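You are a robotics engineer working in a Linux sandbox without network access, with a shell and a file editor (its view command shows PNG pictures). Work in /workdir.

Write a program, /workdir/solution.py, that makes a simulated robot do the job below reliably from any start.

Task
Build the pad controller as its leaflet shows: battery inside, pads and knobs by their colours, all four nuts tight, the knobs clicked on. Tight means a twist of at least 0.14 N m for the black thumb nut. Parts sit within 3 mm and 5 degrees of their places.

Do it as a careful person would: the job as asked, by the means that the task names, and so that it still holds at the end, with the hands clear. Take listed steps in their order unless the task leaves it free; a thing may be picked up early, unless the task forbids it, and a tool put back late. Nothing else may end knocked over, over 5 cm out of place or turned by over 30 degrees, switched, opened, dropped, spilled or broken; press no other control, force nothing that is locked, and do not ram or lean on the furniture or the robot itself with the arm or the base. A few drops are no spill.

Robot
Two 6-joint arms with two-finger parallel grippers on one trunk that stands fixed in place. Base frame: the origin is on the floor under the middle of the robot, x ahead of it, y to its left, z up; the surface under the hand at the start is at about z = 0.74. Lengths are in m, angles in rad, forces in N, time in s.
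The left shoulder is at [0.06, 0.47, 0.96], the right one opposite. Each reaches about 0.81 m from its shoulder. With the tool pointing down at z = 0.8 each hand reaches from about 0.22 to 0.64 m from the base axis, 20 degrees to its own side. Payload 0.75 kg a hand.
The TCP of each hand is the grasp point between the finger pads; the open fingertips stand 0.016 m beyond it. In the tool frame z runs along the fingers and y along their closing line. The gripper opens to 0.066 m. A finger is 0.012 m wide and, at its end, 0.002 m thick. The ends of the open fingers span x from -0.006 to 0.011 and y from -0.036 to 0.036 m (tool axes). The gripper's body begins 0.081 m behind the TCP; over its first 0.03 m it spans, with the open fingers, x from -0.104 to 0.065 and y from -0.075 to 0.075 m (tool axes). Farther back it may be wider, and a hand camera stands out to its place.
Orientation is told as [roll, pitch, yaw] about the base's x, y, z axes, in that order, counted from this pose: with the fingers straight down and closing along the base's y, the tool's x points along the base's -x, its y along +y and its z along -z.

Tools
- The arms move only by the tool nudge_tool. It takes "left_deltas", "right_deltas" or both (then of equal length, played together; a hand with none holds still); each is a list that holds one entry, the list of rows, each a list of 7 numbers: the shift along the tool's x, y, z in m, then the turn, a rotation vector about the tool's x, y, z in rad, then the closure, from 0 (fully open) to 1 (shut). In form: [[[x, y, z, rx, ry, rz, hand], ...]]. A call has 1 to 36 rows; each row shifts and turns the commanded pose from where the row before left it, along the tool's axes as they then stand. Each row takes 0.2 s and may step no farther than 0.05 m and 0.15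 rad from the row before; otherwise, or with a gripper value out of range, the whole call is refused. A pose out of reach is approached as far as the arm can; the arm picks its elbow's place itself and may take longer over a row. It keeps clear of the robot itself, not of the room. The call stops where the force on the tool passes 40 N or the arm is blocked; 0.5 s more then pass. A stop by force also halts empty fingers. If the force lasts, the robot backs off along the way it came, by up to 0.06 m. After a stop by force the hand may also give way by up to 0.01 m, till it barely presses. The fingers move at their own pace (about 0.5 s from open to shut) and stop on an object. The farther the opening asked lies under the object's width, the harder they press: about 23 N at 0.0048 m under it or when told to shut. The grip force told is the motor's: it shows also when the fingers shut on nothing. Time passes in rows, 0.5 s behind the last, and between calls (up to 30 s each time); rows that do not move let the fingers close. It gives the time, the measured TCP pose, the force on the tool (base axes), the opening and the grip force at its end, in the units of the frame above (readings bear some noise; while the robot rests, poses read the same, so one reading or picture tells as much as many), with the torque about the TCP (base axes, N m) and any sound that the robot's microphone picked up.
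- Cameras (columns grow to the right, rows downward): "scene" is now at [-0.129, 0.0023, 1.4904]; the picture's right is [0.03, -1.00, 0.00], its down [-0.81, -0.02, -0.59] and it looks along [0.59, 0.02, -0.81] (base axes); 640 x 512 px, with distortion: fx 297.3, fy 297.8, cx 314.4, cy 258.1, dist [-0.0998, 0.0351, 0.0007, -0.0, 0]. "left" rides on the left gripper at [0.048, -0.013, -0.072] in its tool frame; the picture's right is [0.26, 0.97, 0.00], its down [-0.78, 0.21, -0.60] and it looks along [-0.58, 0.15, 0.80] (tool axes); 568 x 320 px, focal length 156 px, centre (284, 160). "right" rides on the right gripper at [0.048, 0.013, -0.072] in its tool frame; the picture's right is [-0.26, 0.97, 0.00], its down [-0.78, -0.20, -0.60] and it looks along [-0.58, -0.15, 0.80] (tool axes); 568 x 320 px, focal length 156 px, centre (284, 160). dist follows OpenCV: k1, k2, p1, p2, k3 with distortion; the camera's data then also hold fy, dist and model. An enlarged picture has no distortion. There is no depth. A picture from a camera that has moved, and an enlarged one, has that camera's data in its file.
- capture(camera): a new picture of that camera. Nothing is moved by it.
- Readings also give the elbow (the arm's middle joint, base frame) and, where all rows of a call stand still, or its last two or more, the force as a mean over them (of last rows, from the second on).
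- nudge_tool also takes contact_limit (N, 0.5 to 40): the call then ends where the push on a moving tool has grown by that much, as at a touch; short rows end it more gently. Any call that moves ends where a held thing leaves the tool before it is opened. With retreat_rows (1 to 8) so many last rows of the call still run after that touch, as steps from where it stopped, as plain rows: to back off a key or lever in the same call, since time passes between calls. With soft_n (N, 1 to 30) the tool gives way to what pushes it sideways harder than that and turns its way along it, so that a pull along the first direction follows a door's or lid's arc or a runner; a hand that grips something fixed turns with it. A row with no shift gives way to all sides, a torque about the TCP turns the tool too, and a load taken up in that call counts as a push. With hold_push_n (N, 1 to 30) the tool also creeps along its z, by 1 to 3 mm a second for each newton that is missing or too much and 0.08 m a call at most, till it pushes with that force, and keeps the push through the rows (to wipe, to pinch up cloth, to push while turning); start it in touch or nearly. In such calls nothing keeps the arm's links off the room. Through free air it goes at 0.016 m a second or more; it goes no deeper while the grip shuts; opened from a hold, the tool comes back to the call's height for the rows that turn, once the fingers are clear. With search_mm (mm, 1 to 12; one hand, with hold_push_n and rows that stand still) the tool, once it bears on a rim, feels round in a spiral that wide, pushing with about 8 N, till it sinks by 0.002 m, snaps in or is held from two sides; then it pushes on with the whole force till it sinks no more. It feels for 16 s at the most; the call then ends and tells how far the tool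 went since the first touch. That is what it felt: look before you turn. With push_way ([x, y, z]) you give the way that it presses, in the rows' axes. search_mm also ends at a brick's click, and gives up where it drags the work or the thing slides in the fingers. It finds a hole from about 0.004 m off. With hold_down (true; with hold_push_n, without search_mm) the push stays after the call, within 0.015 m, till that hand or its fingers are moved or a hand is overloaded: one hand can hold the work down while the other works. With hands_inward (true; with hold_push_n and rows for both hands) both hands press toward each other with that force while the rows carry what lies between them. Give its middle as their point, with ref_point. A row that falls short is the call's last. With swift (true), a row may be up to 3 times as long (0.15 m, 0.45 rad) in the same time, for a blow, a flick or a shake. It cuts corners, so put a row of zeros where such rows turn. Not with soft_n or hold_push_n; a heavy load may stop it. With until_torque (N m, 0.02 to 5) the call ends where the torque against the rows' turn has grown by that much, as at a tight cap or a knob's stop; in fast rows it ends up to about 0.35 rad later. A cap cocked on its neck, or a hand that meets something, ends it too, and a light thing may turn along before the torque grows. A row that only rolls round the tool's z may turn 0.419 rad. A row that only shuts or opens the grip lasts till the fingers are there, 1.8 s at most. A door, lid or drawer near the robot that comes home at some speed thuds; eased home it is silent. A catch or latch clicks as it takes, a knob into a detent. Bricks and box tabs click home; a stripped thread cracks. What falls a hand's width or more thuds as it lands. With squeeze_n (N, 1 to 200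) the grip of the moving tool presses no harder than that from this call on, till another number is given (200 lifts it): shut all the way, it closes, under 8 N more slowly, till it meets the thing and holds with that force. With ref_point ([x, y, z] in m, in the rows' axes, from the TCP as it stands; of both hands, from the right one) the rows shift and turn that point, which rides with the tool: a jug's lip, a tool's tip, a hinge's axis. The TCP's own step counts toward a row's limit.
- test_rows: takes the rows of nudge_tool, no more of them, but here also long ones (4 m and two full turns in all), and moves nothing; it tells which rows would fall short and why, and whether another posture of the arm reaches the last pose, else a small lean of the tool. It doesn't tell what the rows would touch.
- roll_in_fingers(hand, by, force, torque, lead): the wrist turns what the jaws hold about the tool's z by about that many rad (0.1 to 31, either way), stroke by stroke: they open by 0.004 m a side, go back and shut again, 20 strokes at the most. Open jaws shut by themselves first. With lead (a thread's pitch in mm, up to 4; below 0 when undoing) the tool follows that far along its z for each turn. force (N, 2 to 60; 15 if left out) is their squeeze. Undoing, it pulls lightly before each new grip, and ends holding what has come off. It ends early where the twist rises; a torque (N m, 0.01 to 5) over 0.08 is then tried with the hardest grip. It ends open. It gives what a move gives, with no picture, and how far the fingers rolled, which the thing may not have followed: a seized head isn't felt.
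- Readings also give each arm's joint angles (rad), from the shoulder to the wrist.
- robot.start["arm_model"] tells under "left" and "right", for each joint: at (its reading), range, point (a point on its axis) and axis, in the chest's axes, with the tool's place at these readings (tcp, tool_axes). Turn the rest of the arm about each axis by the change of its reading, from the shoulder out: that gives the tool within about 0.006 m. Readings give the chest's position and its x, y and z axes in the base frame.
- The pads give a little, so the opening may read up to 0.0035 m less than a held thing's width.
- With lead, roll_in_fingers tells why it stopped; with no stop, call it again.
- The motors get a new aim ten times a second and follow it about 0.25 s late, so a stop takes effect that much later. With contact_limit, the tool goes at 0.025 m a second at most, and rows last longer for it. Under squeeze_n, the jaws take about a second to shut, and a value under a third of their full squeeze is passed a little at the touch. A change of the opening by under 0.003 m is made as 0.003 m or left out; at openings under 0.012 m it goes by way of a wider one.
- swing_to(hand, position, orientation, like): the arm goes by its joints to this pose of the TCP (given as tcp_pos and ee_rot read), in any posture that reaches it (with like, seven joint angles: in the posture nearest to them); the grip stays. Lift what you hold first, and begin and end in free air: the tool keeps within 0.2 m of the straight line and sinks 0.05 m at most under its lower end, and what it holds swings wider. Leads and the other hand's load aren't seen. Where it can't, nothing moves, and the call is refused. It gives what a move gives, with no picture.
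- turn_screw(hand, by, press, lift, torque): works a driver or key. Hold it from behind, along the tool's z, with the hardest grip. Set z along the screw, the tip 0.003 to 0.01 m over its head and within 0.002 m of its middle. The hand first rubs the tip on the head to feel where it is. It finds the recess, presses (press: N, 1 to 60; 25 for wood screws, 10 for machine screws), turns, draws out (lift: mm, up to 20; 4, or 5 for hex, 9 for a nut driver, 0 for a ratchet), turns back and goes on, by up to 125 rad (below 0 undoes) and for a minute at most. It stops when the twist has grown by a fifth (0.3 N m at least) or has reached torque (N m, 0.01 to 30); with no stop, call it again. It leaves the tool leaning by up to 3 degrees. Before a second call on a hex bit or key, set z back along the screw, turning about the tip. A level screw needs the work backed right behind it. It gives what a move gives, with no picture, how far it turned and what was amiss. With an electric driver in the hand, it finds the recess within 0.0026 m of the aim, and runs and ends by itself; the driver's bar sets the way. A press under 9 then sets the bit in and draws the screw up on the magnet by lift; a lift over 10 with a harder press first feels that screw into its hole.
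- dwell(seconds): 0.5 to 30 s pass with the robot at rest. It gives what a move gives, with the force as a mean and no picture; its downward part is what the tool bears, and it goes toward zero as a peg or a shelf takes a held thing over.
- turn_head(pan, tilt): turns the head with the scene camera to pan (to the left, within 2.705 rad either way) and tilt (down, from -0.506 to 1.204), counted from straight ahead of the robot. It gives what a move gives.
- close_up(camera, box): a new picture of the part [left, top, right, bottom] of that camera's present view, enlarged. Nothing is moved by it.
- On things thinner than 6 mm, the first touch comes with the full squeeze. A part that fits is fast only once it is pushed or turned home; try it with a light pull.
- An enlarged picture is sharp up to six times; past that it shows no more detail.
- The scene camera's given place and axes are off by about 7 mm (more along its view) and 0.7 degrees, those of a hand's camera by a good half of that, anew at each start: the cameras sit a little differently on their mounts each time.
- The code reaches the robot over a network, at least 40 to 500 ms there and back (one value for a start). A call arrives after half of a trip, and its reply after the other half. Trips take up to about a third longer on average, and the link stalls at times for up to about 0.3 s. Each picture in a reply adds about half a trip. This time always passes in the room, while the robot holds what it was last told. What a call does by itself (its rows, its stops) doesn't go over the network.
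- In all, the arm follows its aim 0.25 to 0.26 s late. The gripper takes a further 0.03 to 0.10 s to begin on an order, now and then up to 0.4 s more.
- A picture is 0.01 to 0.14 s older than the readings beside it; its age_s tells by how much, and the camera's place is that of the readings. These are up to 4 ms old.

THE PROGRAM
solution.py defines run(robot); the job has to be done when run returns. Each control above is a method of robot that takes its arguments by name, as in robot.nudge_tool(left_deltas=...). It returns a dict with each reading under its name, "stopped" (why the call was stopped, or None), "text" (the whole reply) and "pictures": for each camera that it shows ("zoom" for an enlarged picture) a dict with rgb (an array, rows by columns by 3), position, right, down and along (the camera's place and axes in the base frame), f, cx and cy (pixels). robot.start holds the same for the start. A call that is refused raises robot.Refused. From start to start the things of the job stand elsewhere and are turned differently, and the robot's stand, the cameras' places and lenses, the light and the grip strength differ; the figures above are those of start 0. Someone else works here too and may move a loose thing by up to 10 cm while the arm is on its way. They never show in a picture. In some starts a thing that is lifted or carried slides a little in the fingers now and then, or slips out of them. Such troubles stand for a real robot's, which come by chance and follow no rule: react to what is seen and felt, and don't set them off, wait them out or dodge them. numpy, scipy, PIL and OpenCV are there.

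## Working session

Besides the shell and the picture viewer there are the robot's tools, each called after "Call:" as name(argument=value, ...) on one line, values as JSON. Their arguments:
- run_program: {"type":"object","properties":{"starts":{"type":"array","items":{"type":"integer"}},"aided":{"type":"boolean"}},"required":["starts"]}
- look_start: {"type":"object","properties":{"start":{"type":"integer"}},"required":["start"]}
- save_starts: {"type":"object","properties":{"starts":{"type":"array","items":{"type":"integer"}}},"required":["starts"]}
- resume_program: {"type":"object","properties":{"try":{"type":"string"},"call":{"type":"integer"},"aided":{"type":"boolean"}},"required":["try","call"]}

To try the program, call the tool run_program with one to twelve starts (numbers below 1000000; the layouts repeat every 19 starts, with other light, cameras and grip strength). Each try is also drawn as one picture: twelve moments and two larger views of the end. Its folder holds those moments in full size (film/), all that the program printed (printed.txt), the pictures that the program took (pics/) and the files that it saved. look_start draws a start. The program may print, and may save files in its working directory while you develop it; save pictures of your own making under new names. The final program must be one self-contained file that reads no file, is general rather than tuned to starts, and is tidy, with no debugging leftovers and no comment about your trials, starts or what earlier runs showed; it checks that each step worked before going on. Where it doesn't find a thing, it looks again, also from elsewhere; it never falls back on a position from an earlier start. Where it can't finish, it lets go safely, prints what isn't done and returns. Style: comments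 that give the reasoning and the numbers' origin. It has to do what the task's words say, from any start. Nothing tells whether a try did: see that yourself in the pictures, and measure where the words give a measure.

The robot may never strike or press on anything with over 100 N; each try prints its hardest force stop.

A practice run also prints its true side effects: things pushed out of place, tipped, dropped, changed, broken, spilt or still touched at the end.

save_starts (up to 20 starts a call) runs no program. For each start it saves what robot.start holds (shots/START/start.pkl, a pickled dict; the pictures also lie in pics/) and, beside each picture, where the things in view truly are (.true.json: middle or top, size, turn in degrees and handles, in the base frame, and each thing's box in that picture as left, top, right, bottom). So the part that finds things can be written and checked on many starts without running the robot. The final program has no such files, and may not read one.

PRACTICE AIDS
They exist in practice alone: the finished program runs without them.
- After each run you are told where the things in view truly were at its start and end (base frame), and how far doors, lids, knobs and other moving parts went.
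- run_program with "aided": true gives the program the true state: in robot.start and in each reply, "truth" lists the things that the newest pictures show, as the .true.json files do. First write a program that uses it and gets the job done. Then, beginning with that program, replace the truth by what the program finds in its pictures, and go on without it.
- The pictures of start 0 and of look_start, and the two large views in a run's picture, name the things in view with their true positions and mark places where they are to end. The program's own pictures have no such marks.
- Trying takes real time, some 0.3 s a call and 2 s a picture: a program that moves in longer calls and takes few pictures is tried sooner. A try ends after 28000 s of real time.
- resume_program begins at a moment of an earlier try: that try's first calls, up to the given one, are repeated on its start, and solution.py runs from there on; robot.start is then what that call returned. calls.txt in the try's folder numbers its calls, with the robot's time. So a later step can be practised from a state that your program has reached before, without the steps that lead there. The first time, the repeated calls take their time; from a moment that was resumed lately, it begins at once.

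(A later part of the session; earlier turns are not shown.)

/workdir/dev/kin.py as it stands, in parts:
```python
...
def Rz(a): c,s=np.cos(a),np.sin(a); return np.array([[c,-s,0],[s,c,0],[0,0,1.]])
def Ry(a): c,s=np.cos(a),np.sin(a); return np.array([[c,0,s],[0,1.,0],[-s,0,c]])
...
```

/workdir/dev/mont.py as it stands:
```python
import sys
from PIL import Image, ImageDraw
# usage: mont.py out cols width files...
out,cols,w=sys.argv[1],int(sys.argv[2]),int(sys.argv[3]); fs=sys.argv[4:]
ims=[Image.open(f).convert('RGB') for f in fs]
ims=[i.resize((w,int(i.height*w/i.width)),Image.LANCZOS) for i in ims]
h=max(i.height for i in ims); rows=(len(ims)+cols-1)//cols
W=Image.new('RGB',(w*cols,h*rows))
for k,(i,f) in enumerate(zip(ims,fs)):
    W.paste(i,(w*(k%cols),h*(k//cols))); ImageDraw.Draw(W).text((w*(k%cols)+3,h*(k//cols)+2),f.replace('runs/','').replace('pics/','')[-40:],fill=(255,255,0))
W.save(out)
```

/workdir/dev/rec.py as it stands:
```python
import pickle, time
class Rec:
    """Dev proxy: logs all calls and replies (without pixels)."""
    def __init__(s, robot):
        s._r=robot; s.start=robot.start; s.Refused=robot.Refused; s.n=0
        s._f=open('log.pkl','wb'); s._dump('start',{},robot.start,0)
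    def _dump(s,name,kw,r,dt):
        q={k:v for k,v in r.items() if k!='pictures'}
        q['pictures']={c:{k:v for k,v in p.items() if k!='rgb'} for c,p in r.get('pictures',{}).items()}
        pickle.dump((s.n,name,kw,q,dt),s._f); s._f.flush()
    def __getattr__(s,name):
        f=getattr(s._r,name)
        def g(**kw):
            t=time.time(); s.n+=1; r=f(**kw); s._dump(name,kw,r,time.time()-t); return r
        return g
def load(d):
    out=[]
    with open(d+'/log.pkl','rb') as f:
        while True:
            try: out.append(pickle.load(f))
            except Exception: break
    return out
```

Call:
run_program(starts=[19,20,21,22,23,24,26,30,32,34], aided=true)

```text
start 19: the program ran to its end; ended at 81 s after 82 calls; force stops 0; side effects: none; picture: runs/006_start19/film.png
truly, at the start (base frame, m): pad controller case middle [0.54, -0.005, 0.765], turned -90.0 degrees; block battery middle [0.42, 0.005, 0.748], turned 113.0 degrees; green circuit board middle [0.477, 0.258, 0.768], turned 37.0 degrees; yellow drum pad middle [0.422, 0.118, 0.747], turned 8.0 degrees; green drum pad middle [0.317, 0.308, 0.747], turned -93.0 degrees; blue drum pad middle [0.287, 0.108, 0.747], turned -78.0 degrees; red drum pad middle [0.314, 0.25, 0.747], turned 108.0 degrees; green drum pad middle [0.35, 0.114, 0.747], turned 85.0 degrees; white face plate middle [0.574, -0.271, 0.759], turned -91.0 degrees; black thumb nut middle [0.393, -0.054, 0.747], turned 16.0 degrees; black thumb nut middle [0.382, -0.11, 0.747], turned 36.0 degrees; black thumb nut middle [0.36, -0.188, 0.747], turned -59.0 degrees; black thumb nut middle [0.457, -0.303, 0.747], turned 77.0 degrees; small orange knob middle [0.321, 0.018, 0.748], turned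 103.0 degrees; small black knob middle [0.397, -0.24, 0.748], turned -150.0 degrees; small purple knob middle [0.286, -0.157, 0.748], turned 51.0 degrees
truly, at the end (base frame, m): pad controller case middle [0.54, -0.005, 0.765], turned -90.0 degrees; block battery middle [0.42, 0.005, 0.748], turned 113.0 degrees; green circuit board middle [0.477, 0.258, 0.768], turned 37.0 degrees; yellow drum pad middle [0.422, 0.118, 0.747], turned 8.0 degrees; green drum pad middle [0.317, 0.308, 0.747], turned -93.0 degrees; blue drum pad middle [0.287, 0.108, 0.747], turned -78.0 degrees; red drum pad middle [0.314, 0.25, 0.747], turned 108.0 degrees; green drum pad middle [0.35, 0.114, 0.747], turned 85.0 degrees; white face plate middle [0.574, -0.271, 0.759], turned -91.0 degrees; black thumb nut middle [0.393, -0.054, 0.747], turned 16.0 degrees; black thumb nut middle [0.382, -0.11, 0.747], turned 36.0 degrees; black thumb nut middle [0.36, -0.188, 0.747], turned -59.0 degrees; black thumb nut middle [0.457, -0.303, 0.747], turned 77.0 degrees; small orange knob middle [0.321, 0.018, 0.748], turned 103.0 degrees; small black knob middle [0.397, -0.24, 0.748], turned -150.0 degrees; small purple knob middle [0.286, -0.157, 0.748], turned 51.0 degrees
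5690 76

start 20: the program ran to its end; ended at 100 s after 82 calls; force stops 0; side effects: none; picture: runs/006_start20/film.png
truly, at the start (base frame, m): pad controller case middle [0.589, -0.038, 0.765], turned -95.0 degrees; block battery middle [0.462, -0.119, 0.748], turned 75.0 degrees; green circuit board middle [0.435, 0.247, 0.766], turned 169.0 degrees; red drum pad middle [0.389, 0.105, 0.747], turned 132.0 degrees; yellow drum pad middle [0.298, 0.034, 0.747], turned 142.0 degrees; green drum pad middle [0.297, 0.225, 0.747], turned 1.0 degrees; blue drum pad middle [0.391, 0.201, 0.748], turned -97.0 degrees; blue drum pad middle [0.366, 0.019, 0.747], turned 122.0 degrees; red drum pad middle [0.304, 0.13, 0.747], turned -119.0 degrees; green drum pad middle [0.526, 0.11, 0.747], turned -67.0 degrees; white face plate middle [0.586, -0.281, 0.759], turned -76.0 degrees; black thumb nut middle [0.424, -0.174, 0.747], turned 117.0 degrees; black thumb nut middle [0.391, -0.246, 0.747], turned -66.0 degrees; black thumb nut middle [0.388, -0.102, 0.747], turned -35.0 degrees; black thumb nut middle [0.462, -0.275, 0.747], turned 172.0 degrees; small orange knob middle [0.284, -0.061, 0.748], turned 128.0 degrees
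truly, at the end (base frame, m): pad controller case middle [0.589, -0.038, 0.765], turned -95.0 degrees; block battery middle [0.462, -0.119, 0.748], turned 75.0 degrees; green circuit board middle [0.435, 0.247, 0.766], turned 169.0 degrees; red drum pad middle [0.389, 0.105, 0.747], turned 132.0 degrees; yellow drum pad middle [0.298, 0.034, 0.747], turned 142.0 degrees; green drum pad middle [0.297, 0.225, 0.747], turned 1.0 degrees; blue drum pad middle [0.366, 0.019, 0.747], turned 122.0 degrees; red drum pad middle [0.304, 0.13, 0.747], turned -119.0 degrees; green drum pad middle [0.526, 0.11, 0.747], turned -67.0 degrees; white face plate middle [0.586, -0.281, 0.759], turned -76.0 degrees; black thumb nut middle [0.424, -0.174, 0.747], turned 117.0 degrees; black thumb nut middle [0.391, -0.246, 0.747], turned -66.0 degrees; black thumb nut middle [0.388, -0.102, 0.747], turned -35.0 degrees; black thumb nut middle [0.462, -0.275, 0.747], turned 172.0 degrees; small orange knob middle [0.284, -0.061, 0.748], turned 128.0 degrees; small black knob middle [0.427, -0.299, 0.748], turned 179.0 degrees
5690 87

start 21: the program ran to its end; ended at 92 s after 82 calls; force stops 0; side effects: none; picture: runs/006_start21/film.png
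truly, at the start (base frame, m): pad controller case middle [0.531, 0.023, 0.765], turned 73.0 degrees; block battery middle [0.309, 0.036, 0.748], turned -98.0 degrees; green circuit board middle [0.463, 0.356, 0.76], turned 117.0 degrees; red drum pad middle [0.404, 0.192, 0.747], turned -116.0 degrees; yellow drum pad middle [0.39, 0.032, 0.747], turned -129.0 degrees; green drum pad middle [0.288, 0.33, 0.747], turned -66.0 degrees; blue drum pad middle [0.388, 0.255, 0.747], turned -103.0 degrees; blue drum pad middle [0.317, 0.13, 0.747], turned -166.0 degrees; red drum pad middle [0.302, 0.216, 0.747], turned 90.0 degrees; yellow drum pad middle [0.376, 0.326, 0.747], turned -82.0 degrees; green drum pad middle [0.395, 0.089, 0.747], turned -109.0 degrees; white face plate middle [0.629, -0.233, 0.759], turned -98.0 degrees; black thumb nut middle [0.387, -0.122, 0.747], turned -79.0 degrees; black thumb nut middle [0.327, -0.051, 0.747], turned 159.0 degrees; black thumb nut middle [0.421, -0.23, 0.747], turned -115.0 degrees; black thumb nut middle [0.456, -0.303, 0.747], turned 37.0 degrees
truly, at the end (base frame, m): pad controller case middle [0.531, 0.023, 0.765], turned 73.0 degrees; block battery middle [0.309, 0.036, 0.748], turned -98.0 degrees; green circuit board middle [0.463, 0.356, 0.76], turned 117.0 degrees; red drum pad middle [0.404, 0.192, 0.747], turned -116.0 degrees; yellow drum pad middle [0.39, 0.032, 0.747], turned -129.0 degrees; green drum pad middle [0.288, 0.33, 0.747], turned -66.0 degrees; blue drum pad middle [0.388, 0.255, 0.747], turned -103.0 degrees; blue drum pad middle [0.317, 0.13, 0.747], turned -166.0 degrees; red drum pad middle [0.302, 0.216, 0.747], turned 90.0 degrees; yellow drum pad middle [0.376, 0.326, 0.747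], turned -82.0 degrees; green drum pad middle [0.395, 0.089, 0.747], turned -109.0 degrees; white face plate middle [0.629, -0.233, 0.759], turned -98.0 degrees; black thumb nut middle [0.387, -0.122, 0.747], turned -79.0 degrees; black thumb nut middle [0.327, -0.051, 0.747], turned 159.0 degrees; black thumb nut middle [0.421, -0.23, 0.747], turned -115.0 degrees; black thumb nut middle [0.456, -0.303, 0.747], turned 37.0 degrees
5715 81

start 22: the program ran to its end; ended at 66 s after 75 calls; force stops 0; side effects: none; picture: runs/006_start22/film.png
truly, at the start (base frame, m): pad controller case middle [0.615, 0.136, 0.765], turned -96.0 degrees; block battery middle [0.392, 0.111, 0.748], turned 138.0 degrees; green circuit board middle [0.553, 0.393, 0.768], turned -56.0 degrees; red drum pad middle [0.374, 0.297, 0.747], turned -64.0 degrees; yellow drum pad middle [0.467, 0.144, 0.747], turned -143.0 degrees; green drum pad middle [0.445, 0.442, 0.747], turned -77.0 degrees; blue drum pad middle [0.448, 0.295, 0.747], turned -103.0 degrees; blue drum pad middle [0.387, 0.407, 0.747], turned 117.0 degrees; red drum pad middle [0.395, 0.349, 0.747], turned 33.0 degrees; green drum pad middle [0.409, 0.208, 0.747], turned -65.0 degrees; white face plate middle [0.617, -0.116, 0.759], turned -89.0 degrees; black thumb nut middle [0.489, 0.005, 0.747], turned -5.0 degrees; black thumb nut middle [0.473, 0.074, 0.747], turned 107.0 degrees; black thumb nut middle [0.434, -0.076, 0.747], turned -129.0 degrees; black thumb nut middle [0.475, -0.251, 0.747], turned -31.0 degrees; small orange knob middle [0.386, -0.029, 0.748], turned -133.0 degrees
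truly, at the end (base frame, m): pad controller case middle [0.615, 0.136, 0.765], turned -96.0 degrees; block battery middle [0.392, 0.111, 0.748], turned 138.0 degrees; green circuit board middle [0.553, 0.393, 0.768], turned -56.0 degrees; red drum pad middle [0.374, 0.297, 0.747], turned -64.0 degrees; yellow drum pad middle [0.467, 0.144, 0.747], turned -143.0 degrees; green drum pad middle [0.445, 0.442, 0.747], turned -77.0 degrees; blue drum pad middle [0.448, 0.295, 0.747], turned -103.0 degrees; blue drum pad middle [0.387, 0.407, 0.747], turned 117.0 degrees; red drum pad middle [0.395, 0.349, 0.747], turned 33.0 degrees; green drum pad middle [0.409, 0.208, 0.747], turned -65.0 degrees; white face plate middle [0.617, -0.116, 0.759], turned -89.0 degrees; black thumb nut middle [0.489, 0.005, 0.747], turned -5.0 degrees; black thumb nut middle [0.473, 0.074, 0.747], turned 107.0 degrees; black thumb nut middle [0.434, -0.076, 0.747], turned -129.0 degrees; black thumb nut middle [0.475, -0.251, 0.747], turned -31.0 degrees; small orange knob middle [0.386, -0.029, 0.748], turned -133.0 degrees
5717 65

start 23: the program ran to its end; ended at 53 s after 48 calls; force stops 0; side effects: none; picture: runs/006_start23/film.png
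truly, at the start (base frame, m): pad controller case middle [0.64, -0.105, 0.765], turned -90.0 degrees; block battery middle [0.508, -0.144, 0.748], turned 33.0 degrees; green circuit board middle [0.702, 0.161, 0.767], turned 98.0 degrees; red drum pad middle [0.458, -0.007, 0.747], turned -81.0 degrees; yellow drum pad middle [0.503, 0.077, 0.747], turned 22.0 degrees; green drum pad middle [0.405, 0.273, 0.747], turned 88.0 degrees; blue drum pad middle [0.474, 0.137, 0.747], turned -69.0 degrees; blue drum pad middle [0.406, 0.015, 0.747], turned -9.0 degrees; red drum pad middle [0.399, 0.129, 0.747], turned 74.0 degrees; yellow drum pad middle [0.413, 0.206, 0.747], turned 57.0 degrees; green drum pad middle [0.584, 0.074, 0.747], turned -12.0 degrees; white face plate middle [0.631, -0.352, 0.759], turned -90.0 degrees; black thumb nut middle [0.537, -0.072, 0.747], turned 5.0 degrees; black thumb nut middle [0.493, -0.211, 0.747], turned 86.0 degrees; black thumb nut middle [0.462, -0.284, 0.747], turned -149.0 degrees; black thumb nut middle [0.502, -0.338, 0.747], turned 170.0 degrees
truly, at the end (base frame, m): pad controller case middle [0.64, -0.105, 0.765], turned -90.0 degrees; block battery middle [0.508, -0.144, 0.748], turned 33.0 degrees; green circuit board middle [0.702, 0.161, 0.767], turned 98.0 degrees; red drum pad middle [0.458, -0.007, 0.747], turned -81.0 degrees; yellow drum pad middle [0.503, 0.077, 0.747], turned 22.0 degrees; green drum pad middle [0.405, 0.273, 0.747], turned 88.0 degrees; blue drum pad middle [0.474, 0.137, 0.747], turned -69.0 degrees; blue drum pad middle [0.406, 0.015, 0.747], turned -9.0 degrees; red drum pad middle [0.399, 0.129, 0.747], turned 74.0 degrees; yellow drum pad middle [0.413, 0.206, 0.747],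 turned 57.0 degrees; green drum pad middle [0.584, 0.074, 0.747], turned -12.0 degrees; white face plate middle [0.631, -0.352, 0.759], turned -90.0 degrees; black thumb nut middle [0.537, -0.072, 0.747], turned 5.0 degrees; black thumb nut middle [0.493, -0.211, 0.747], turned 86.0 degrees; black thumb nut middle [0.462, -0.284, 0.747], turned -149.0 degrees; black thumb nut middle [0.502, -0.338, 0.747], turned 170.0 degrees
5714 46

start 24: the program ran to its end; ended at 96 s after 80 calls; force stops 0; side effects: none; picture: runs/006_start24/film.png
truly, at the start (base frame, m): pad controller case middle [0.565, 0.09, 0.765], turned 97.0 degrees; block battery middle [0.303, 0.082, 0.748], turned -126.0 degrees; green circuit board middle [0.343, 0.38, 0.761], turned -106.0 degrees; red drum pad middle [0.372, 0.18, 0.747], turned 108.0 degrees; yellow drum pad middle [0.306, 0.156, 0.747], turned 147.0 degrees; green drum pad middle [0.387, 0.279, 0.747], turned 129.0 degrees; blue drum pad middle [0.446, 0.215, 0.747], turned 43.0 degrees; blue drum pad middle [0.324, 0.222, 0.747], turned -169.0 degrees; red drum pad middle [0.425, 0.372, 0.747], turned -114.0 degrees; yellow drum pad middle [0.328, 0.275, 0.748], turned -146.0 degrees; green drum pad middle [0.444, 0.088, 0.747], turned 38.0 degrees; white face plate middle [0.558, -0.164, 0.759], turned -91.0 degrees; black thumb nut middle [0.42, -0.04, 0.747], turned 160.0 degrees; black thumb nut middle [0.399, 0.024, 0.747], turned -111.0 degrees; black thumb nut middle [0.416, -0.174, 0.747], turned 51.0 degrees; black thumb nut middle [0.339, -0.232, 0.747], turned 106.0 degrees
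truly, at the end (base frame, m): pad controller case middle [0.565, 0.09, 0.765], turned 97.0 degrees; block battery middle [0.303, 0.082, 0.748], turned -126.0 degrees; green circuit board middle [0.343, 0.38, 0.761], turned -106.0 degrees; red drum pad middle [0.372, 0.18, 0.747], turned 108.0 degrees; yellow drum pad middle [0.306, 0.156, 0.747], turned 147.0 degrees; green drum pad middle [0.387, 0.279, 0.747], turned 129.0 degrees; blue drum pad middle [0.446, 0.215, 0.747], turned 43.0 degrees; blue drum pad middle [0.324, 0.222, 0.747], turned -169.0 degrees; red drum pad middle [0.425, 0.372, 0.747], turned -114.0 degrees; yellow drum pad middle [0.328, 0.275, 0.748], turned -146.0 degrees; green drum pad middle [0.444, 0.088, 0.747], turned 38.0 degrees; white face plate middle [0.558, -0.164, 0.759], turned -91.0 degrees; black thumb nut middle [0.42, -0.04, 0.747], turned 160.0 degrees; black thumb nut middle [0.399, 0.024, 0.747], turned -111.0 degrees; black thumb nut middle [0.416, -0.174, 0.747], turned 51.0 degrees; black thumb nut middle [0.339, -0.232, 0.747], turned 106.0 degrees
5715 83

start 26: the program ran to its end; ended at 71 s after 82 calls; force stops 0; side effects: none; picture: runs/006_start26/film.png
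truly, at the start (base frame, m): pad controller case middle [0.563, -0.101, 0.765], turned 90.0 degrees; block battery middle [0.4, -0.072, 0.748], turned -173.0 degrees; green circuit board middle [0.525, 0.221, 0.765], turned -13.0 degrees; red drum pad middle [0.441, 0.073, 0.747], turned -177.0 degrees; yellow drum pad middle [0.388, 0.016, 0.747], turned -80.0 degrees; green drum pad middle [0.373, 0.09, 0.747], turned 38.0 degrees; blue drum pad middle [0.368, 0.162, 0.747], turned -69.0 degrees; blue drum pad middle [0.315, -0.021, 0.747], turned 6.0 degrees; red drum pad middle [0.306, 0.217, 0.747], turned 14.0 degrees; green drum pad middle [0.454, 0.024, 0.747], turned 72.0 degrees; white face plate middle [0.595, -0.358, 0.759], turned -86.0 degrees; black thumb nut middle [0.411, -0.158, 0.747], turned -3.0 degrees; black thumb nut middle [0.382, -0.23, 0.747], turned 48.0 degrees; black thumb nut middle [0.393, -0.31, 0.747], turned -57.0 degrees; black thumb nut middle [0.485, -0.409, 0.747], turned 62.0 degrees; small orange knob middle [0.323, -0.077, 0.748], turned 37.0 degrees
truly, at the end (base frame, m): pad controller case middle [0.563, -0.101, 0.765], turned 90.0 degrees; block battery middle [0.4, -0.072, 0.748], turned -173.0 degrees; green circuit board middle [0.525, 0.221, 0.765], turned -13.0 degrees; red drum pad middle [0.441, 0.073, 0.747], turned -177.0 degrees; yellow drum pad middle [0.388, 0.016, 0.747], turned -80.0 degrees; green drum pad middle [0.373, 0.09, 0.747], turned 38.0 degrees; blue drum pad middle [0.368, 0.162, 0.747], turned -69.0 degrees; blue drum pad middle [0.315, -0.021, 0.747], turned 6.0 degrees; red drum pad middle [0.306, 0.217, 0.747], turned 14.0 degrees; yellow drum pad middle [0.498, 0.209, 0.748],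 turned -86.0 degrees; green drum pad middle [0.454, 0.024, 0.747], turned 72.0 degrees; white face plate middle [0.595, -0.358, 0.759], turned -86.0 degrees; black thumb nut middle [0.411, -0.158, 0.747], turned -3.0 degrees; black thumb nut middle [0.382, -0.23, 0.747], turned 48.0 degrees; black thumb nut middle [0.393, -0.31, 0.747], turned -57.0 degrees; black thumb nut middle [0.485, -0.409, 0.747], turned 62.0 degrees
5740 63

start 30: the program ran to its end; ended at 101 s after 78 calls; force stops 0; side effects: none; picture: runs/006_start30/film.png
truly, at the start (base frame, m): pad controller case middle [0.572, -0.047, 0.765], turned 2.0 degrees; block battery middle [0.419, 0.005, 0.748], turned 72.0 degrees; green circuit board middle [0.514, 0.222, 0.762], turned -77.0 degrees; red drum pad middle [0.477, 0.076, 0.747], turned -90.0 degrees; yellow drum pad middle [0.354, 0.033, 0.747], turned -37.0 degrees; green drum pad middle [0.351, 0.295, 0.747], turned -148.0 degrees; blue drum pad middle [0.538, 0.102, 0.747], turned 23.0 degrees; blue drum pad middle [0.302, 0.248, 0.747], turned -91.0 degrees; red drum pad middle [0.337, 0.165, 0.747], turned -92.0 degrees; yellow drum pad middle [0.39, 0.238, 0.747], turned 120.0 degrees; green drum pad middle [0.345, 0.093, 0.747], turned -110.0 degrees; white face plate middle [0.546, -0.246, 0.759], turned -93.0 degrees; black thumb nut middle [0.384, -0.082, 0.747], turned 2.0 degrees; black thumb nut middle [0.425, -0.108, 0.747], turned 4.0 degrees; black thumb nut middle [0.384, -0.182, 0.747], turned 103.0 degrees; black thumb nut middle [0.33, -0.257, 0.747], turned -135.0 degrees
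truly, at the end (base frame, m): pad controller case middle [0.572, -0.047, 0.765], turned 2.0 degrees; block battery middle [0.419, 0.005, 0.748], turned 72.0 degrees; green circuit board middle [0.514, 0.222, 0.762], turned -77.0 degrees; red drum pad middle [0.477, 0.076, 0.747], turned -90.0 degrees; yellow drum pad middle [0.354, 0.033, 0.747], turned -37.0 degrees; green drum pad middle [0.351, 0.295, 0.747], turned -148.0 degrees; blue drum pad middle [0.538, 0.102, 0.747], turned 23.0 degrees; blue drum pad middle [0.302, 0.248, 0.747], turned -91.0 degrees; red drum pad middle [0.337, 0.165, 0.747], turned -92.0 degrees; yellow drum pad middle [0.39, 0.238, 0.747], turned 120.0 degrees; green drum pad middle [0.345, 0.093, 0.747], turned -110.0 degrees; white face plate middle [0.546, -0.246, 0.759], turned -93.0 degrees; black thumb nut middle [0.384, -0.082, 0.747], turned 2.0 degrees; black thumb nut middle [0.425, -0.108, 0.747], turned 4.0 degrees; black thumb nut middle [0.384, -0.182, 0.747], turned 103.0 degrees; black thumb nut middle [0.33, -0.257, 0.747], turned -135.0 degrees
5690 88

start 32: the program ran to its end; ended at 77 s after 66 calls; force stops 0; side effects: none; picture: runs/006_start32/film.png
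truly, at the start (base frame, m): pad controller case middle [0.583, 0.031, 0.765], turned 90.0 degrees; block battery middle [0.397, 0.059, 0.748], turned -142.0 degrees; green circuit board middle [0.637, 0.282, 0.769], turned -142.0 degrees; red drum pad middle [0.386, 0.158, 0.747], turned -104.0 degrees; yellow drum pad middle [0.335, -0.01, 0.747], turned -72.0 degrees; green drum pad middle [0.335, 0.327, 0.747], turned -107.0 degrees; blue drum pad middle [0.396, 0.209, 0.747], turned 159.0 degrees; blue drum pad middle [0.336, 0.154, 0.747], turned -5.0 degrees; red drum pad middle [0.333, 0.226, 0.747], turned -23.0 degrees; yellow drum pad middle [0.449, 0.289, 0.747], turned -109.0 degrees; green drum pad middle [0.402, -0.004, 0.747], turned -151.0 degrees; white face plate middle [0.601, -0.278, 0.759], turned -95.0 degrees; black thumb nut middle [0.472, -0.028, 0.747], turned 166.0 degrees; black thumb nut middle [0.392, -0.125, 0.747], turned -151.0 degrees; black thumb nut middle [0.297, -0.096, 0.747], turned -167.0 degrees; black thumb nut middle [0.482, -0.252, 0.747], turned -28.0 degrees
truly, at the end (base frame, m): pad controller case middle [0.583, 0.031, 0.765], turned 90.0 degrees; block battery middle [0.397, 0.059, 0.748], turned -142.0 degrees; green circuit board middle [0.637, 0.282, 0.769], turned -142.0 degrees; red drum pad middle [0.386, 0.158, 0.747], turned -104.0 degrees; yellow drum pad middle [0.335, -0.01, 0.747], turned -72.0 degrees; green drum pad middle [0.335, 0.327, 0.747], turned -107.0 degrees; blue drum pad middle [0.396, 0.209, 0.747], turned 159.0 degrees; blue drum pad middle [0.336, 0.154, 0.747], turned -5.0 degrees; red drum pad middle [0.333, 0.226, 0.747], turned -23.0 degrees; yellow drum pad middle [0.449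, 0.289, 0.747], turned -109.0 degrees; green drum pad middle [0.402, -0.004, 0.747], turned -151.0 degrees; white face plate middle [0.601, -0.278, 0.759], turned -95.0 degrees; black thumb nut middle [0.472, -0.028, 0.747], turned 166.0 degrees; black thumb nut middle [0.392, -0.125, 0.747], turned -151.0 degrees; black thumb nut middle [0.297, -0.096, 0.747], turned -167.0 degrees; black thumb nut middle [0.482, -0.252, 0.747], turned -28.0 degrees
5738 62

start 34: the program ran to its end; ended at 67 s after 82 calls; force stops 0; side effects: none; picture: runs/006_start34/film.png
truly, at the start (base frame, m): pad controller case middle [0.494, 0.006, 0.765], turned 2.0 degrees; block battery middle [0.347, -0.094, 0.748], turned -98.0 degrees; green circuit board middle [0.517, 0.316, 0.751], turned 64.0 degrees; red drum pad middle [0.445, 0.156, 0.747], turned -168.0 degrees; yellow drum pad middle [0.321, -0.021, 0.747], turned -113.0 degrees; green drum pad middle [0.333, 0.266, 0.747], turned 44.0 degrees; blue drum pad middle [0.373, 0.203, 0.747], turned 177.0 degrees; blue drum pad middle [0.323, 0.112, 0.747], turned -66.0 degrees; red drum pad middle [0.32, 0.198, 0.747], turned -112.0 degrees; yellow drum pad middle [0.388, 0.251, 0.747], turned -90.0 degrees; green drum pad middle [0.32, 0.05, 0.747], turned -134.0 degrees; white face plate middle [0.575, -0.285, 0.759], turned -77.0 degrees; black thumb nut middle [0.505, -0.138, 0.747], turned -96.0 degrees; black thumb nut middle [0.442, -0.104, 0.747], turned -48.0 degrees; black thumb nut middle [0.418, -0.163, 0.747], turned 65.0 degrees; black thumb nut middle [0.317, -0.273, 0.747], turned -96.0 degrees
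truly, at the end (base frame, m): pad controller case middle [0.494, 0.006, 0.765], turned 2.0 degrees; block battery middle [0.347, -0.094, 0.748], turned -98.0 degrees; green circuit board middle [0.517, 0.316, 0.751], turned 64.0 degrees; red drum pad middle [0.445, 0.156, 0.747], turned -168.0 degrees; yellow drum pad middle [0.321, -0.021, 0.747], turned -113.0 degrees; green drum pad middle [0.333, 0.266, 0.747], turned 44.0 degrees; blue drum pad middle [0.373, 0.203, 0.747], turned 177.0 degrees; blue drum pad middle [0.323, 0.112, 0.747], turned -66.0 degrees; red drum pad middle [0.32, 0.198, 0.747], turned -112.0 degrees; yellow drum pad middle [0.388, 0.251, 0.747], turned -90.0 degrees; green drum pad middle [0.32, 0.05, 0.747], turned -134.0 degrees; white face plate middle [0.575, -0.285, 0.759], turned -77.0 degrees; black thumb nut middle [0.505, -0.138, 0.747], turned -96.0 degrees; black thumb nut middle [0.442, -0.104, 0.747], turned -48.0 degrees; black thumb nut middle [0.418, -0.163, 0.747], turned 65.0 degrees; black thumb nut middle [0.317, -0.273, 0.747], turned -96.0 degrees
5691 68
```

```bash
cd /workdir
ls runs/006_start19/pics/*.png | xargs -n1 basename | tr '\n' ' '
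F=""; for s in 23 24 34; do F="$F $(ls runs/006_start$s/pics/*zoom.png | head -3)"; done; python3 dev/mont.py /tmp/a.png 3 600 $F
```

```text
000_left.png 000_right.png 000_scene.png 004_scene.png 005_zoom.png 006_zoom.png 007_zoom.png 008_scene.png 009_zoom.png 010_zoom.png 011_zoom.png 012_zoom.png 015_zoom.png 018_zoom.png 020_zoom.png 022_zoom.png 025_zoom.png 027_zoom.png 029_zoom.png 032_zoom.png 034_zoom.png 036_zoom.png 038_zoom.png 041_zoom.png 043_zoom.png 046_zoom.png 049_zoom.png 051_zoom.png 056_zoom.png 058_zoom.png 061_zoom.png 063_zoom.png 066_zoom.png 068_zoom.png 070_zoom.png 073_zoom.png 076_zoom.png 078_zoom.png 080_zoom.png 082_zoom.png 085_zoom.png 088_zoom.png 091_zoom.png 093_zoom.png 
```

View /tmp/a.png

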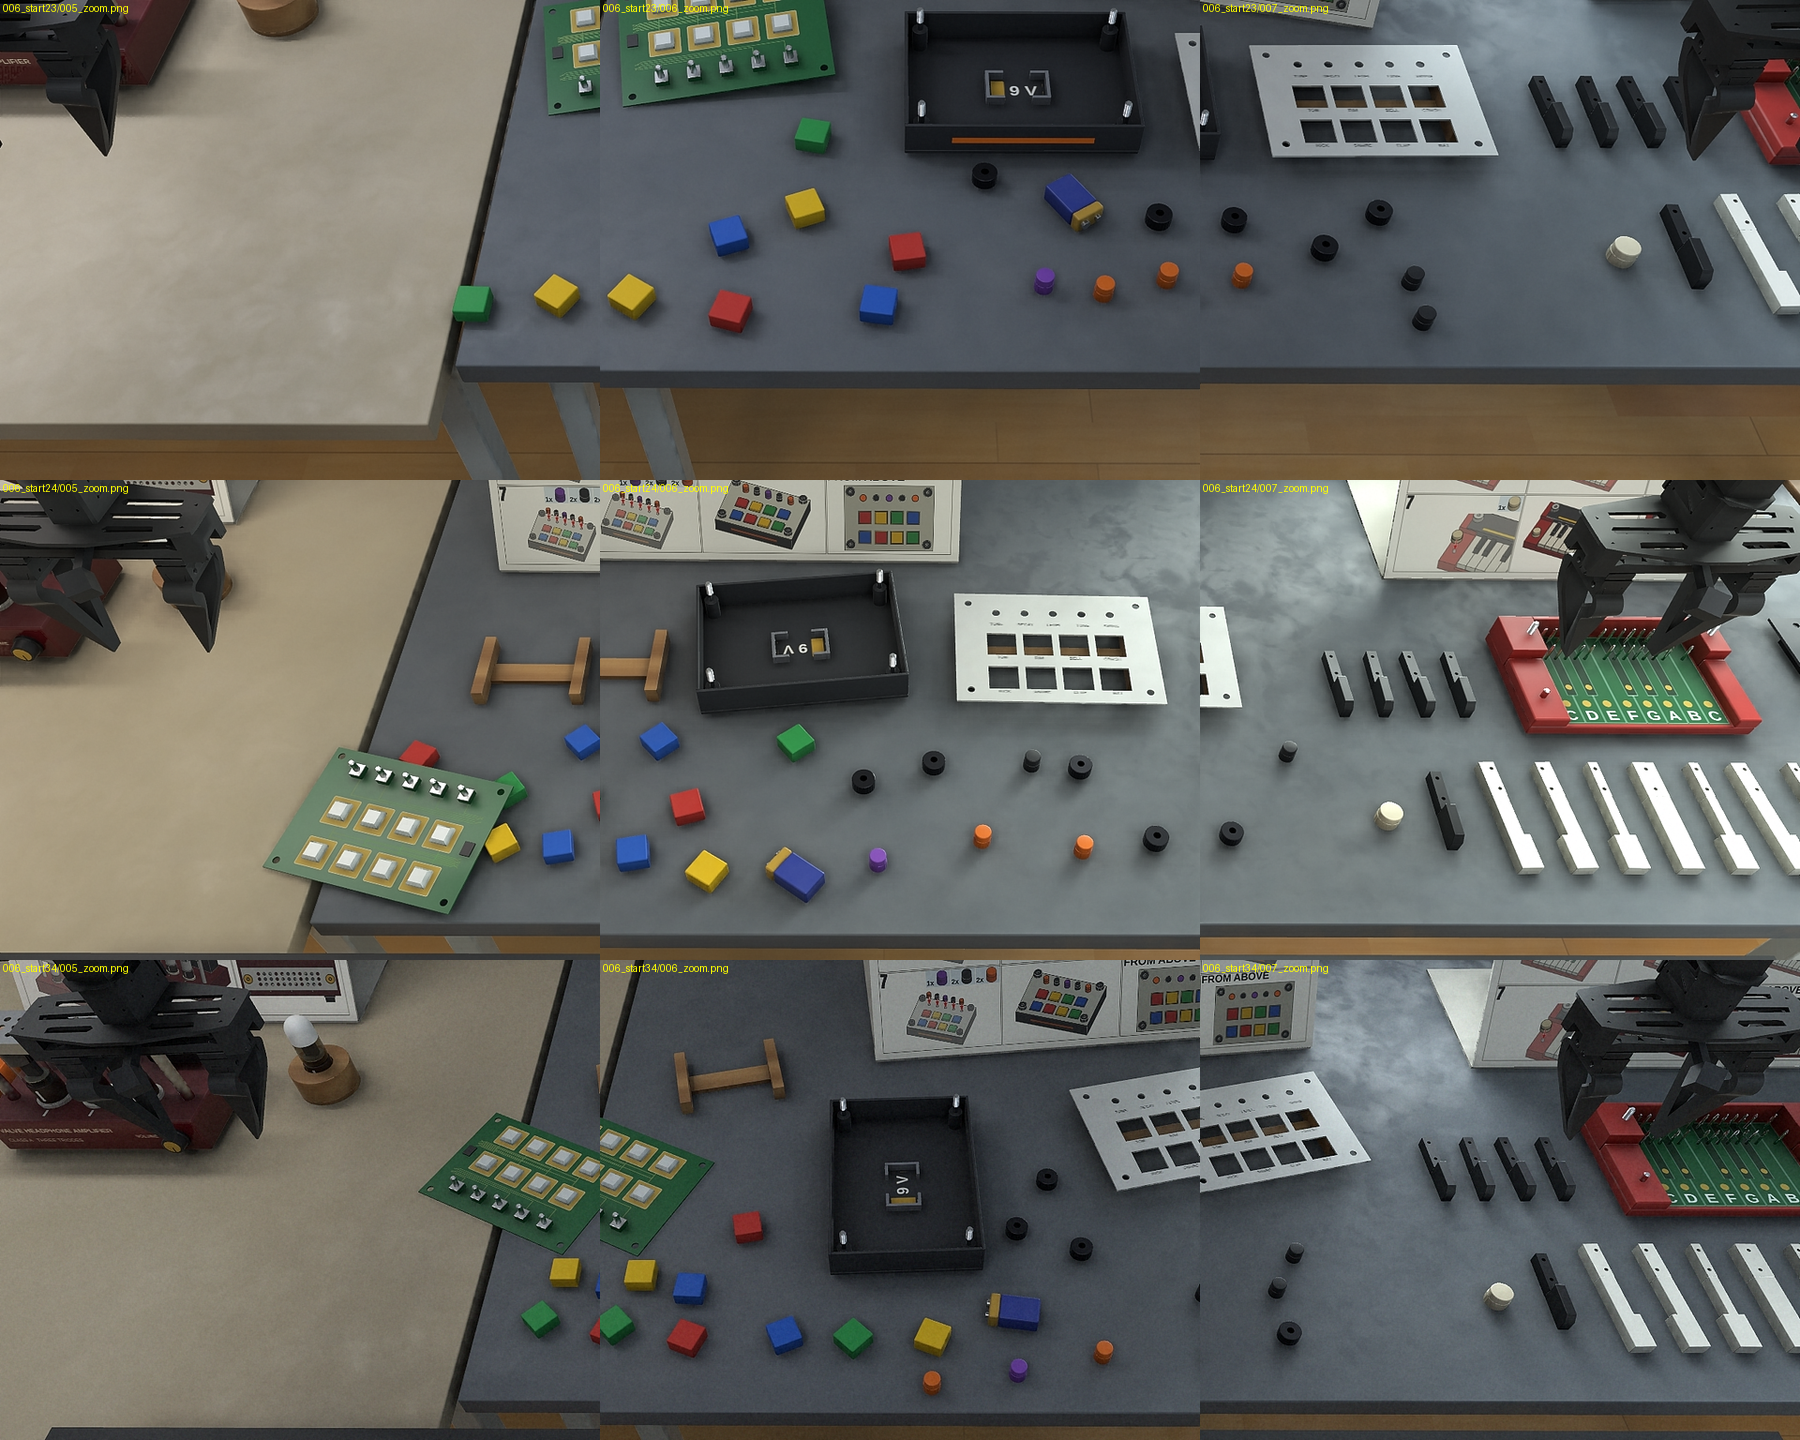

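```bash
cd /workdir; python3 - <<'E'
import cv2, numpy as np
def rect(f,pts,w,h):
    im=cv2.imread(f); S=4.2
    dst=np.float32([[-w,h],[w,h],[w,-h],[-w,-h]])*[S,-S]+[110*S,80*S]
    H=cv2.getPerspectiveTransform(np.float32(pts),np.float32(dst))
    o=cv2.warpPerspective(im,H,(int(220*S),int(160*S)),flags=cv2.INTER_CUBIC)
    g=o.copy()
    for x in range(-100,101,10):
        for y in range(-70,71,10): cv2.circle(g,(int((x+110)*S),int((80-y)*S)),1,(0,0,255),-1)
    return o,g,S
o,g1,S=rect('runs/004_start0/pics/018_zoom.png',[(125,160),(520,167.5),(592.5,384),(153.5,376)],100,72)
def blobs(m):
    n,l,st,c=cv2.connectedComponentsWithStats(m.astype('u1'))
    for i in range(1,n):
        if 250<st[i,4]<30000: print(np.round([(st[i,0]+st[i,2]/2-.5)/S-110,80-(st[i,1]+st[i,3]/2-.5)/S,st[i,2]/S,st[i,3]/S],1),end=' ')
    print()
blobs(o[...,1]<140)
o,g2,S=rect('runs/004_start0/pics/017_zoom.png',[(296,498),(116,211),(379,91),(576,348)],95,67)
blobs(o[...,2]>120)
cv2.imwrite('/tmp/a.png',np.hstack([g1,g2]))
E
cat > solution.py <<'E'
import numpy as np, pickle, os, sys, time
sys.path.insert(0,'/workdir/dev')
from rec import Rec
from kin import *
def run(robot):
    robot=Rec(robot)
    def go(h,p,R): return robot.swing_to(hand=h,position=list(p),orientation=list(Rot.from_matrix(R).as_euler('xyz')))
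    def look(h,p,zs):
        c=robot.capture(camera=h)['pictures'][h]
        for P,z in zip(p,zs):
            d=np.array(P)-c['position']; w=d@c['along']
            u,v=c['cx']+c['f']*(d@c['right'])/w, c['cy']+c['f']*(d@c['down'])/w
            W,H=c['rgb'].shape[1]/z/2,c['rgb'].shape[0]/z/2
            u=np.clip(u,W,W*(2*z-1));v=np.clip(v,H,H*(2*z-1))
            robot.close_up(camera=h,box=[u-W,v-H,u+W,v+H])
    go('right',[.36,-.47,1.],np.eye(3))
    go('left',[.42,.3,.95],Rz(0.6))
    go('left',[.46,.30,.815],Rz(0.6)); look('left',[[.42,.27,.77],[.45,.24,.77]],[3,3])
    go('left',[.44,.33,.81],Rz(-0.9)@Ry(-.8)); look('left',[[.448,.297,.77],[.448,.297,.77],[.477,.258,.77]],[2,4,3])
    go('left',[.45,.25,.92],Rz(-0.9)@Ry(-.8))
    go('left',[.47,.12,.825],Rz(-0.8)@Ry(-.8)); look('left',[[.48,.083,.78]]*2+[[.54,0,.75]],[2,5,3])
    go('left',[.535,.0,.82],Rz(-0.8)@Ry(-.6)); look('left',[[.54,-0.005,.745]]*2,[2,4])
    go('left',[.40,.15,.9],Rz(-0.9)@Ry(-.8))
    go('left',[.325,.02,.785],Rz(-1)@Ry(-.8)); look('left',[[.321,.018,.748],[.42,0.005,.748]],[4,3])
    go('left',[.39,-.045,.785],Rz(-1)@Ry(-.8)); look('left',[[.393,-.054,.748],[.42,0.005,.748]],[4,2])
    go('left',[.36,.1,.95],Rz(0))
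    go('left',[.25,.0,1.05],Ry(0.5))
    look('scene',[[.26,0,1.1]],[4])
    go('left',[.25,.0,1.05],Ry(0.5)@Rz(-1.57))
    look('scene',[[.26,0,1.1]],[3])
    go('left',[.25,.0,1.05],Ry(0.5)@Rz(-3.14))
    look('scene',[[.26,0,1.1]],[3])
E
```

```text
[-86.3  58.6   7.6   7.9] [85.8 58.1  7.6  7.4] [-58.2  45.4   8.6   8.6] [-29.4  45.4   8.6   8.6] [-0.4 45.2  8.6  8.8] [28.7 45.1  8.6  8.6] [57.7 45.   8.6  8.8] [-59.8  29.5   9.8   4. ] [-33.9  29.4   6.2   3.8] [57.5 29.   8.6  3.6] [-54.2   2.1  29.5  29.8] [-18.2   2.1  29.5  29.8] [17.7  1.9 29.5 29.8] [53.7  1.8 29.5 29.5] [-52.7 -15.8   7.1   3.8] [ 14.8 -16.    6.4   4. ] [-54.  -41.9  29.3  29.8] [-18.2 -42.1  29.5  29.8] [ 17.6 -42.3  29.3  29.5] [ 53.7 -42.5  29.5  29.5] [-85.7 -57.7   7.4   7.6] [ 85.7 -58.7   7.4   7.6] [-16.4 -60.   12.6   3.6] 
[103.5  75.   12.9  10.2] [-53.   48.2  11.9   6.2] [-23.5  48.3  11.9   6. ] [ 6.1 48.2 11.9  6.2] [35.4 48.3 11.9  6. ] [64.8 48.2 11.7  5.7] [-43.7  42.6   5.7   5. ] [-13.7  42.6   5.7   5. ] [16.3 42.5  5.7  4.8] [46.2 42.5  6.   4.8] [76.  42.6  6.   4.5] [-53.   40.   11.4   2.6] [-23.6  40.   11.7   2.6] [ 6.  40.  11.7  2.6] [35.2 39.9 11.7  2.9] [64.6 39.8 11.4  2.6] [-53.    2.3  29.5  29.5] [-16.9   2.3  29.8  29.5] [19.3  2.3 29.8 29.5] [55.4  2.3 29.5 29.5] [-52.9 -41.8  29.8  30. ] [-16.8 -41.7  30.   29.8] [ 19.3 -41.7  29.8  29.8] [ 55.2 -41.7  29.3  29.8] [ 13.6 -75.8  23.6   8.1] [-21.2 -76.2  15.    7.4] 
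```

View /tmp/a.png

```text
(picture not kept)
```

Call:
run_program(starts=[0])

```text
start 0: the program crashed; ended at 24 s after 32 calls; force stops 0; side effects: none; picture: runs/007_start0/film.png
truly, at the start (base frame, m): pad controller case middle [0.54, -0.005, 0.765], turned -90.0 degrees; block battery middle [0.42, 0.005, 0.748], turned 113.0 degrees; green circuit board middle [0.477, 0.258, 0.768], turned 37.0 degrees; yellow drum pad middle [0.422, 0.118, 0.747], turned 8.0 degrees; green drum pad middle [0.318, 0.308, 0.747], turned -93.0 degrees; blue drum pad middle [0.287, 0.108, 0.747], turned -78.0 degrees; red drum pad middle [0.314, 0.25, 0.747], turned 108.0 degrees; green drum pad middle [0.35, 0.114, 0.747], turned 85.0 degrees; white face plate middle [0.574, -0.271, 0.759], turned -91.0 degrees; black thumb nut middle [0.393, -0.054, 0.747], turned 16.0 degrees; black thumb nut middle [0.381, -0.11, 0.747], turned 36.0 degrees; black thumb nut middle [0.359, -0.188, 0.747], turned -59.0 degrees; black thumb nut middle [0.457, -0.303, 0.747], turned 77.0 degrees; small orange knob middle [0.321, 0.018, 0.748], turned 103.0 degrees; small black knob middle [0.397, -0.24, 0.748], turned -150.0 degrees; small purple knob middle [0.286, -0.158, 0.748], turned 51.0 degrees
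truly, at the end (base frame, m): pad controller case middle [0.54, -0.005, 0.765], turned -90.0 degrees; block battery middle [0.414, 0.019, 0.748], turned 117.0 degrees; green circuit board middle [0.48, 0.259, 0.768], turned 33.0 degrees; yellow drum pad middle [0.422, 0.118, 0.747], turned 8.0 degrees; green drum pad middle [0.318, 0.308, 0.747], turned -93.0 degrees; blue drum pad middle [0.287, 0.108, 0.747], turned -78.0 degrees; red drum pad middle [0.314, 0.25, 0.747], turned 108.0 degrees; green drum pad middle [0.35, 0.114, 0.747], turned 85.0 degrees; white face plate middle [0.574, -0.271, 0.759], turned -91.0 degrees; black thumb nut middle [0.393, -0.054, 0.747], turned 16.0 degrees; black thumb nut middle [0.381, -0.11, 0.747], turned 36.0 degrees; black thumb nut middle [0.359, -0.188, 0.747], turned -59.0 degrees; black thumb nut middle [0.457, -0.303, 0.747], turned 77.0 degrees; small orange knob middle [0.321, 0.018, 0.748], turned 103.0 degrees; small black knob middle [0.397, -0.24, 0.748], turned -150.0 degrees; small purple knob middle [0.286, -0.158, 0.748], turned 51.0 degrees
Traceback (most recent call last):
  File "solution.py", line 27, in run
    go('left',[.25,.0,1.05],Ry(0.5))
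    ~~^^^^^^^^^^^^^^^^^^^^^^^^^^^^^^
  File "solution.py", line 7, in go
    def go(h,p,R): return robot.swing_to(hand=h,position=list(p),orientation=list(Rot.from_matrix(R).as_euler('xyz')))
                          ~~~~~~~~~~~~~~^^^^^^^^^^^^^^^^^^^^^^^^^^^^^^^^^^^^^^^^^^^^^^^^^^^^^^^^^^^^^^^^^^^^^^^^^^^^^^
  File "/workdir/dev/rec.py", line 14, in g
    t=time.time(); s.n+=1; r=f(**kw); s._dump(name,kw,r,time.time()-t); return r
                             ~^^^^^^
Refused: it found no way there; nothing moved
```

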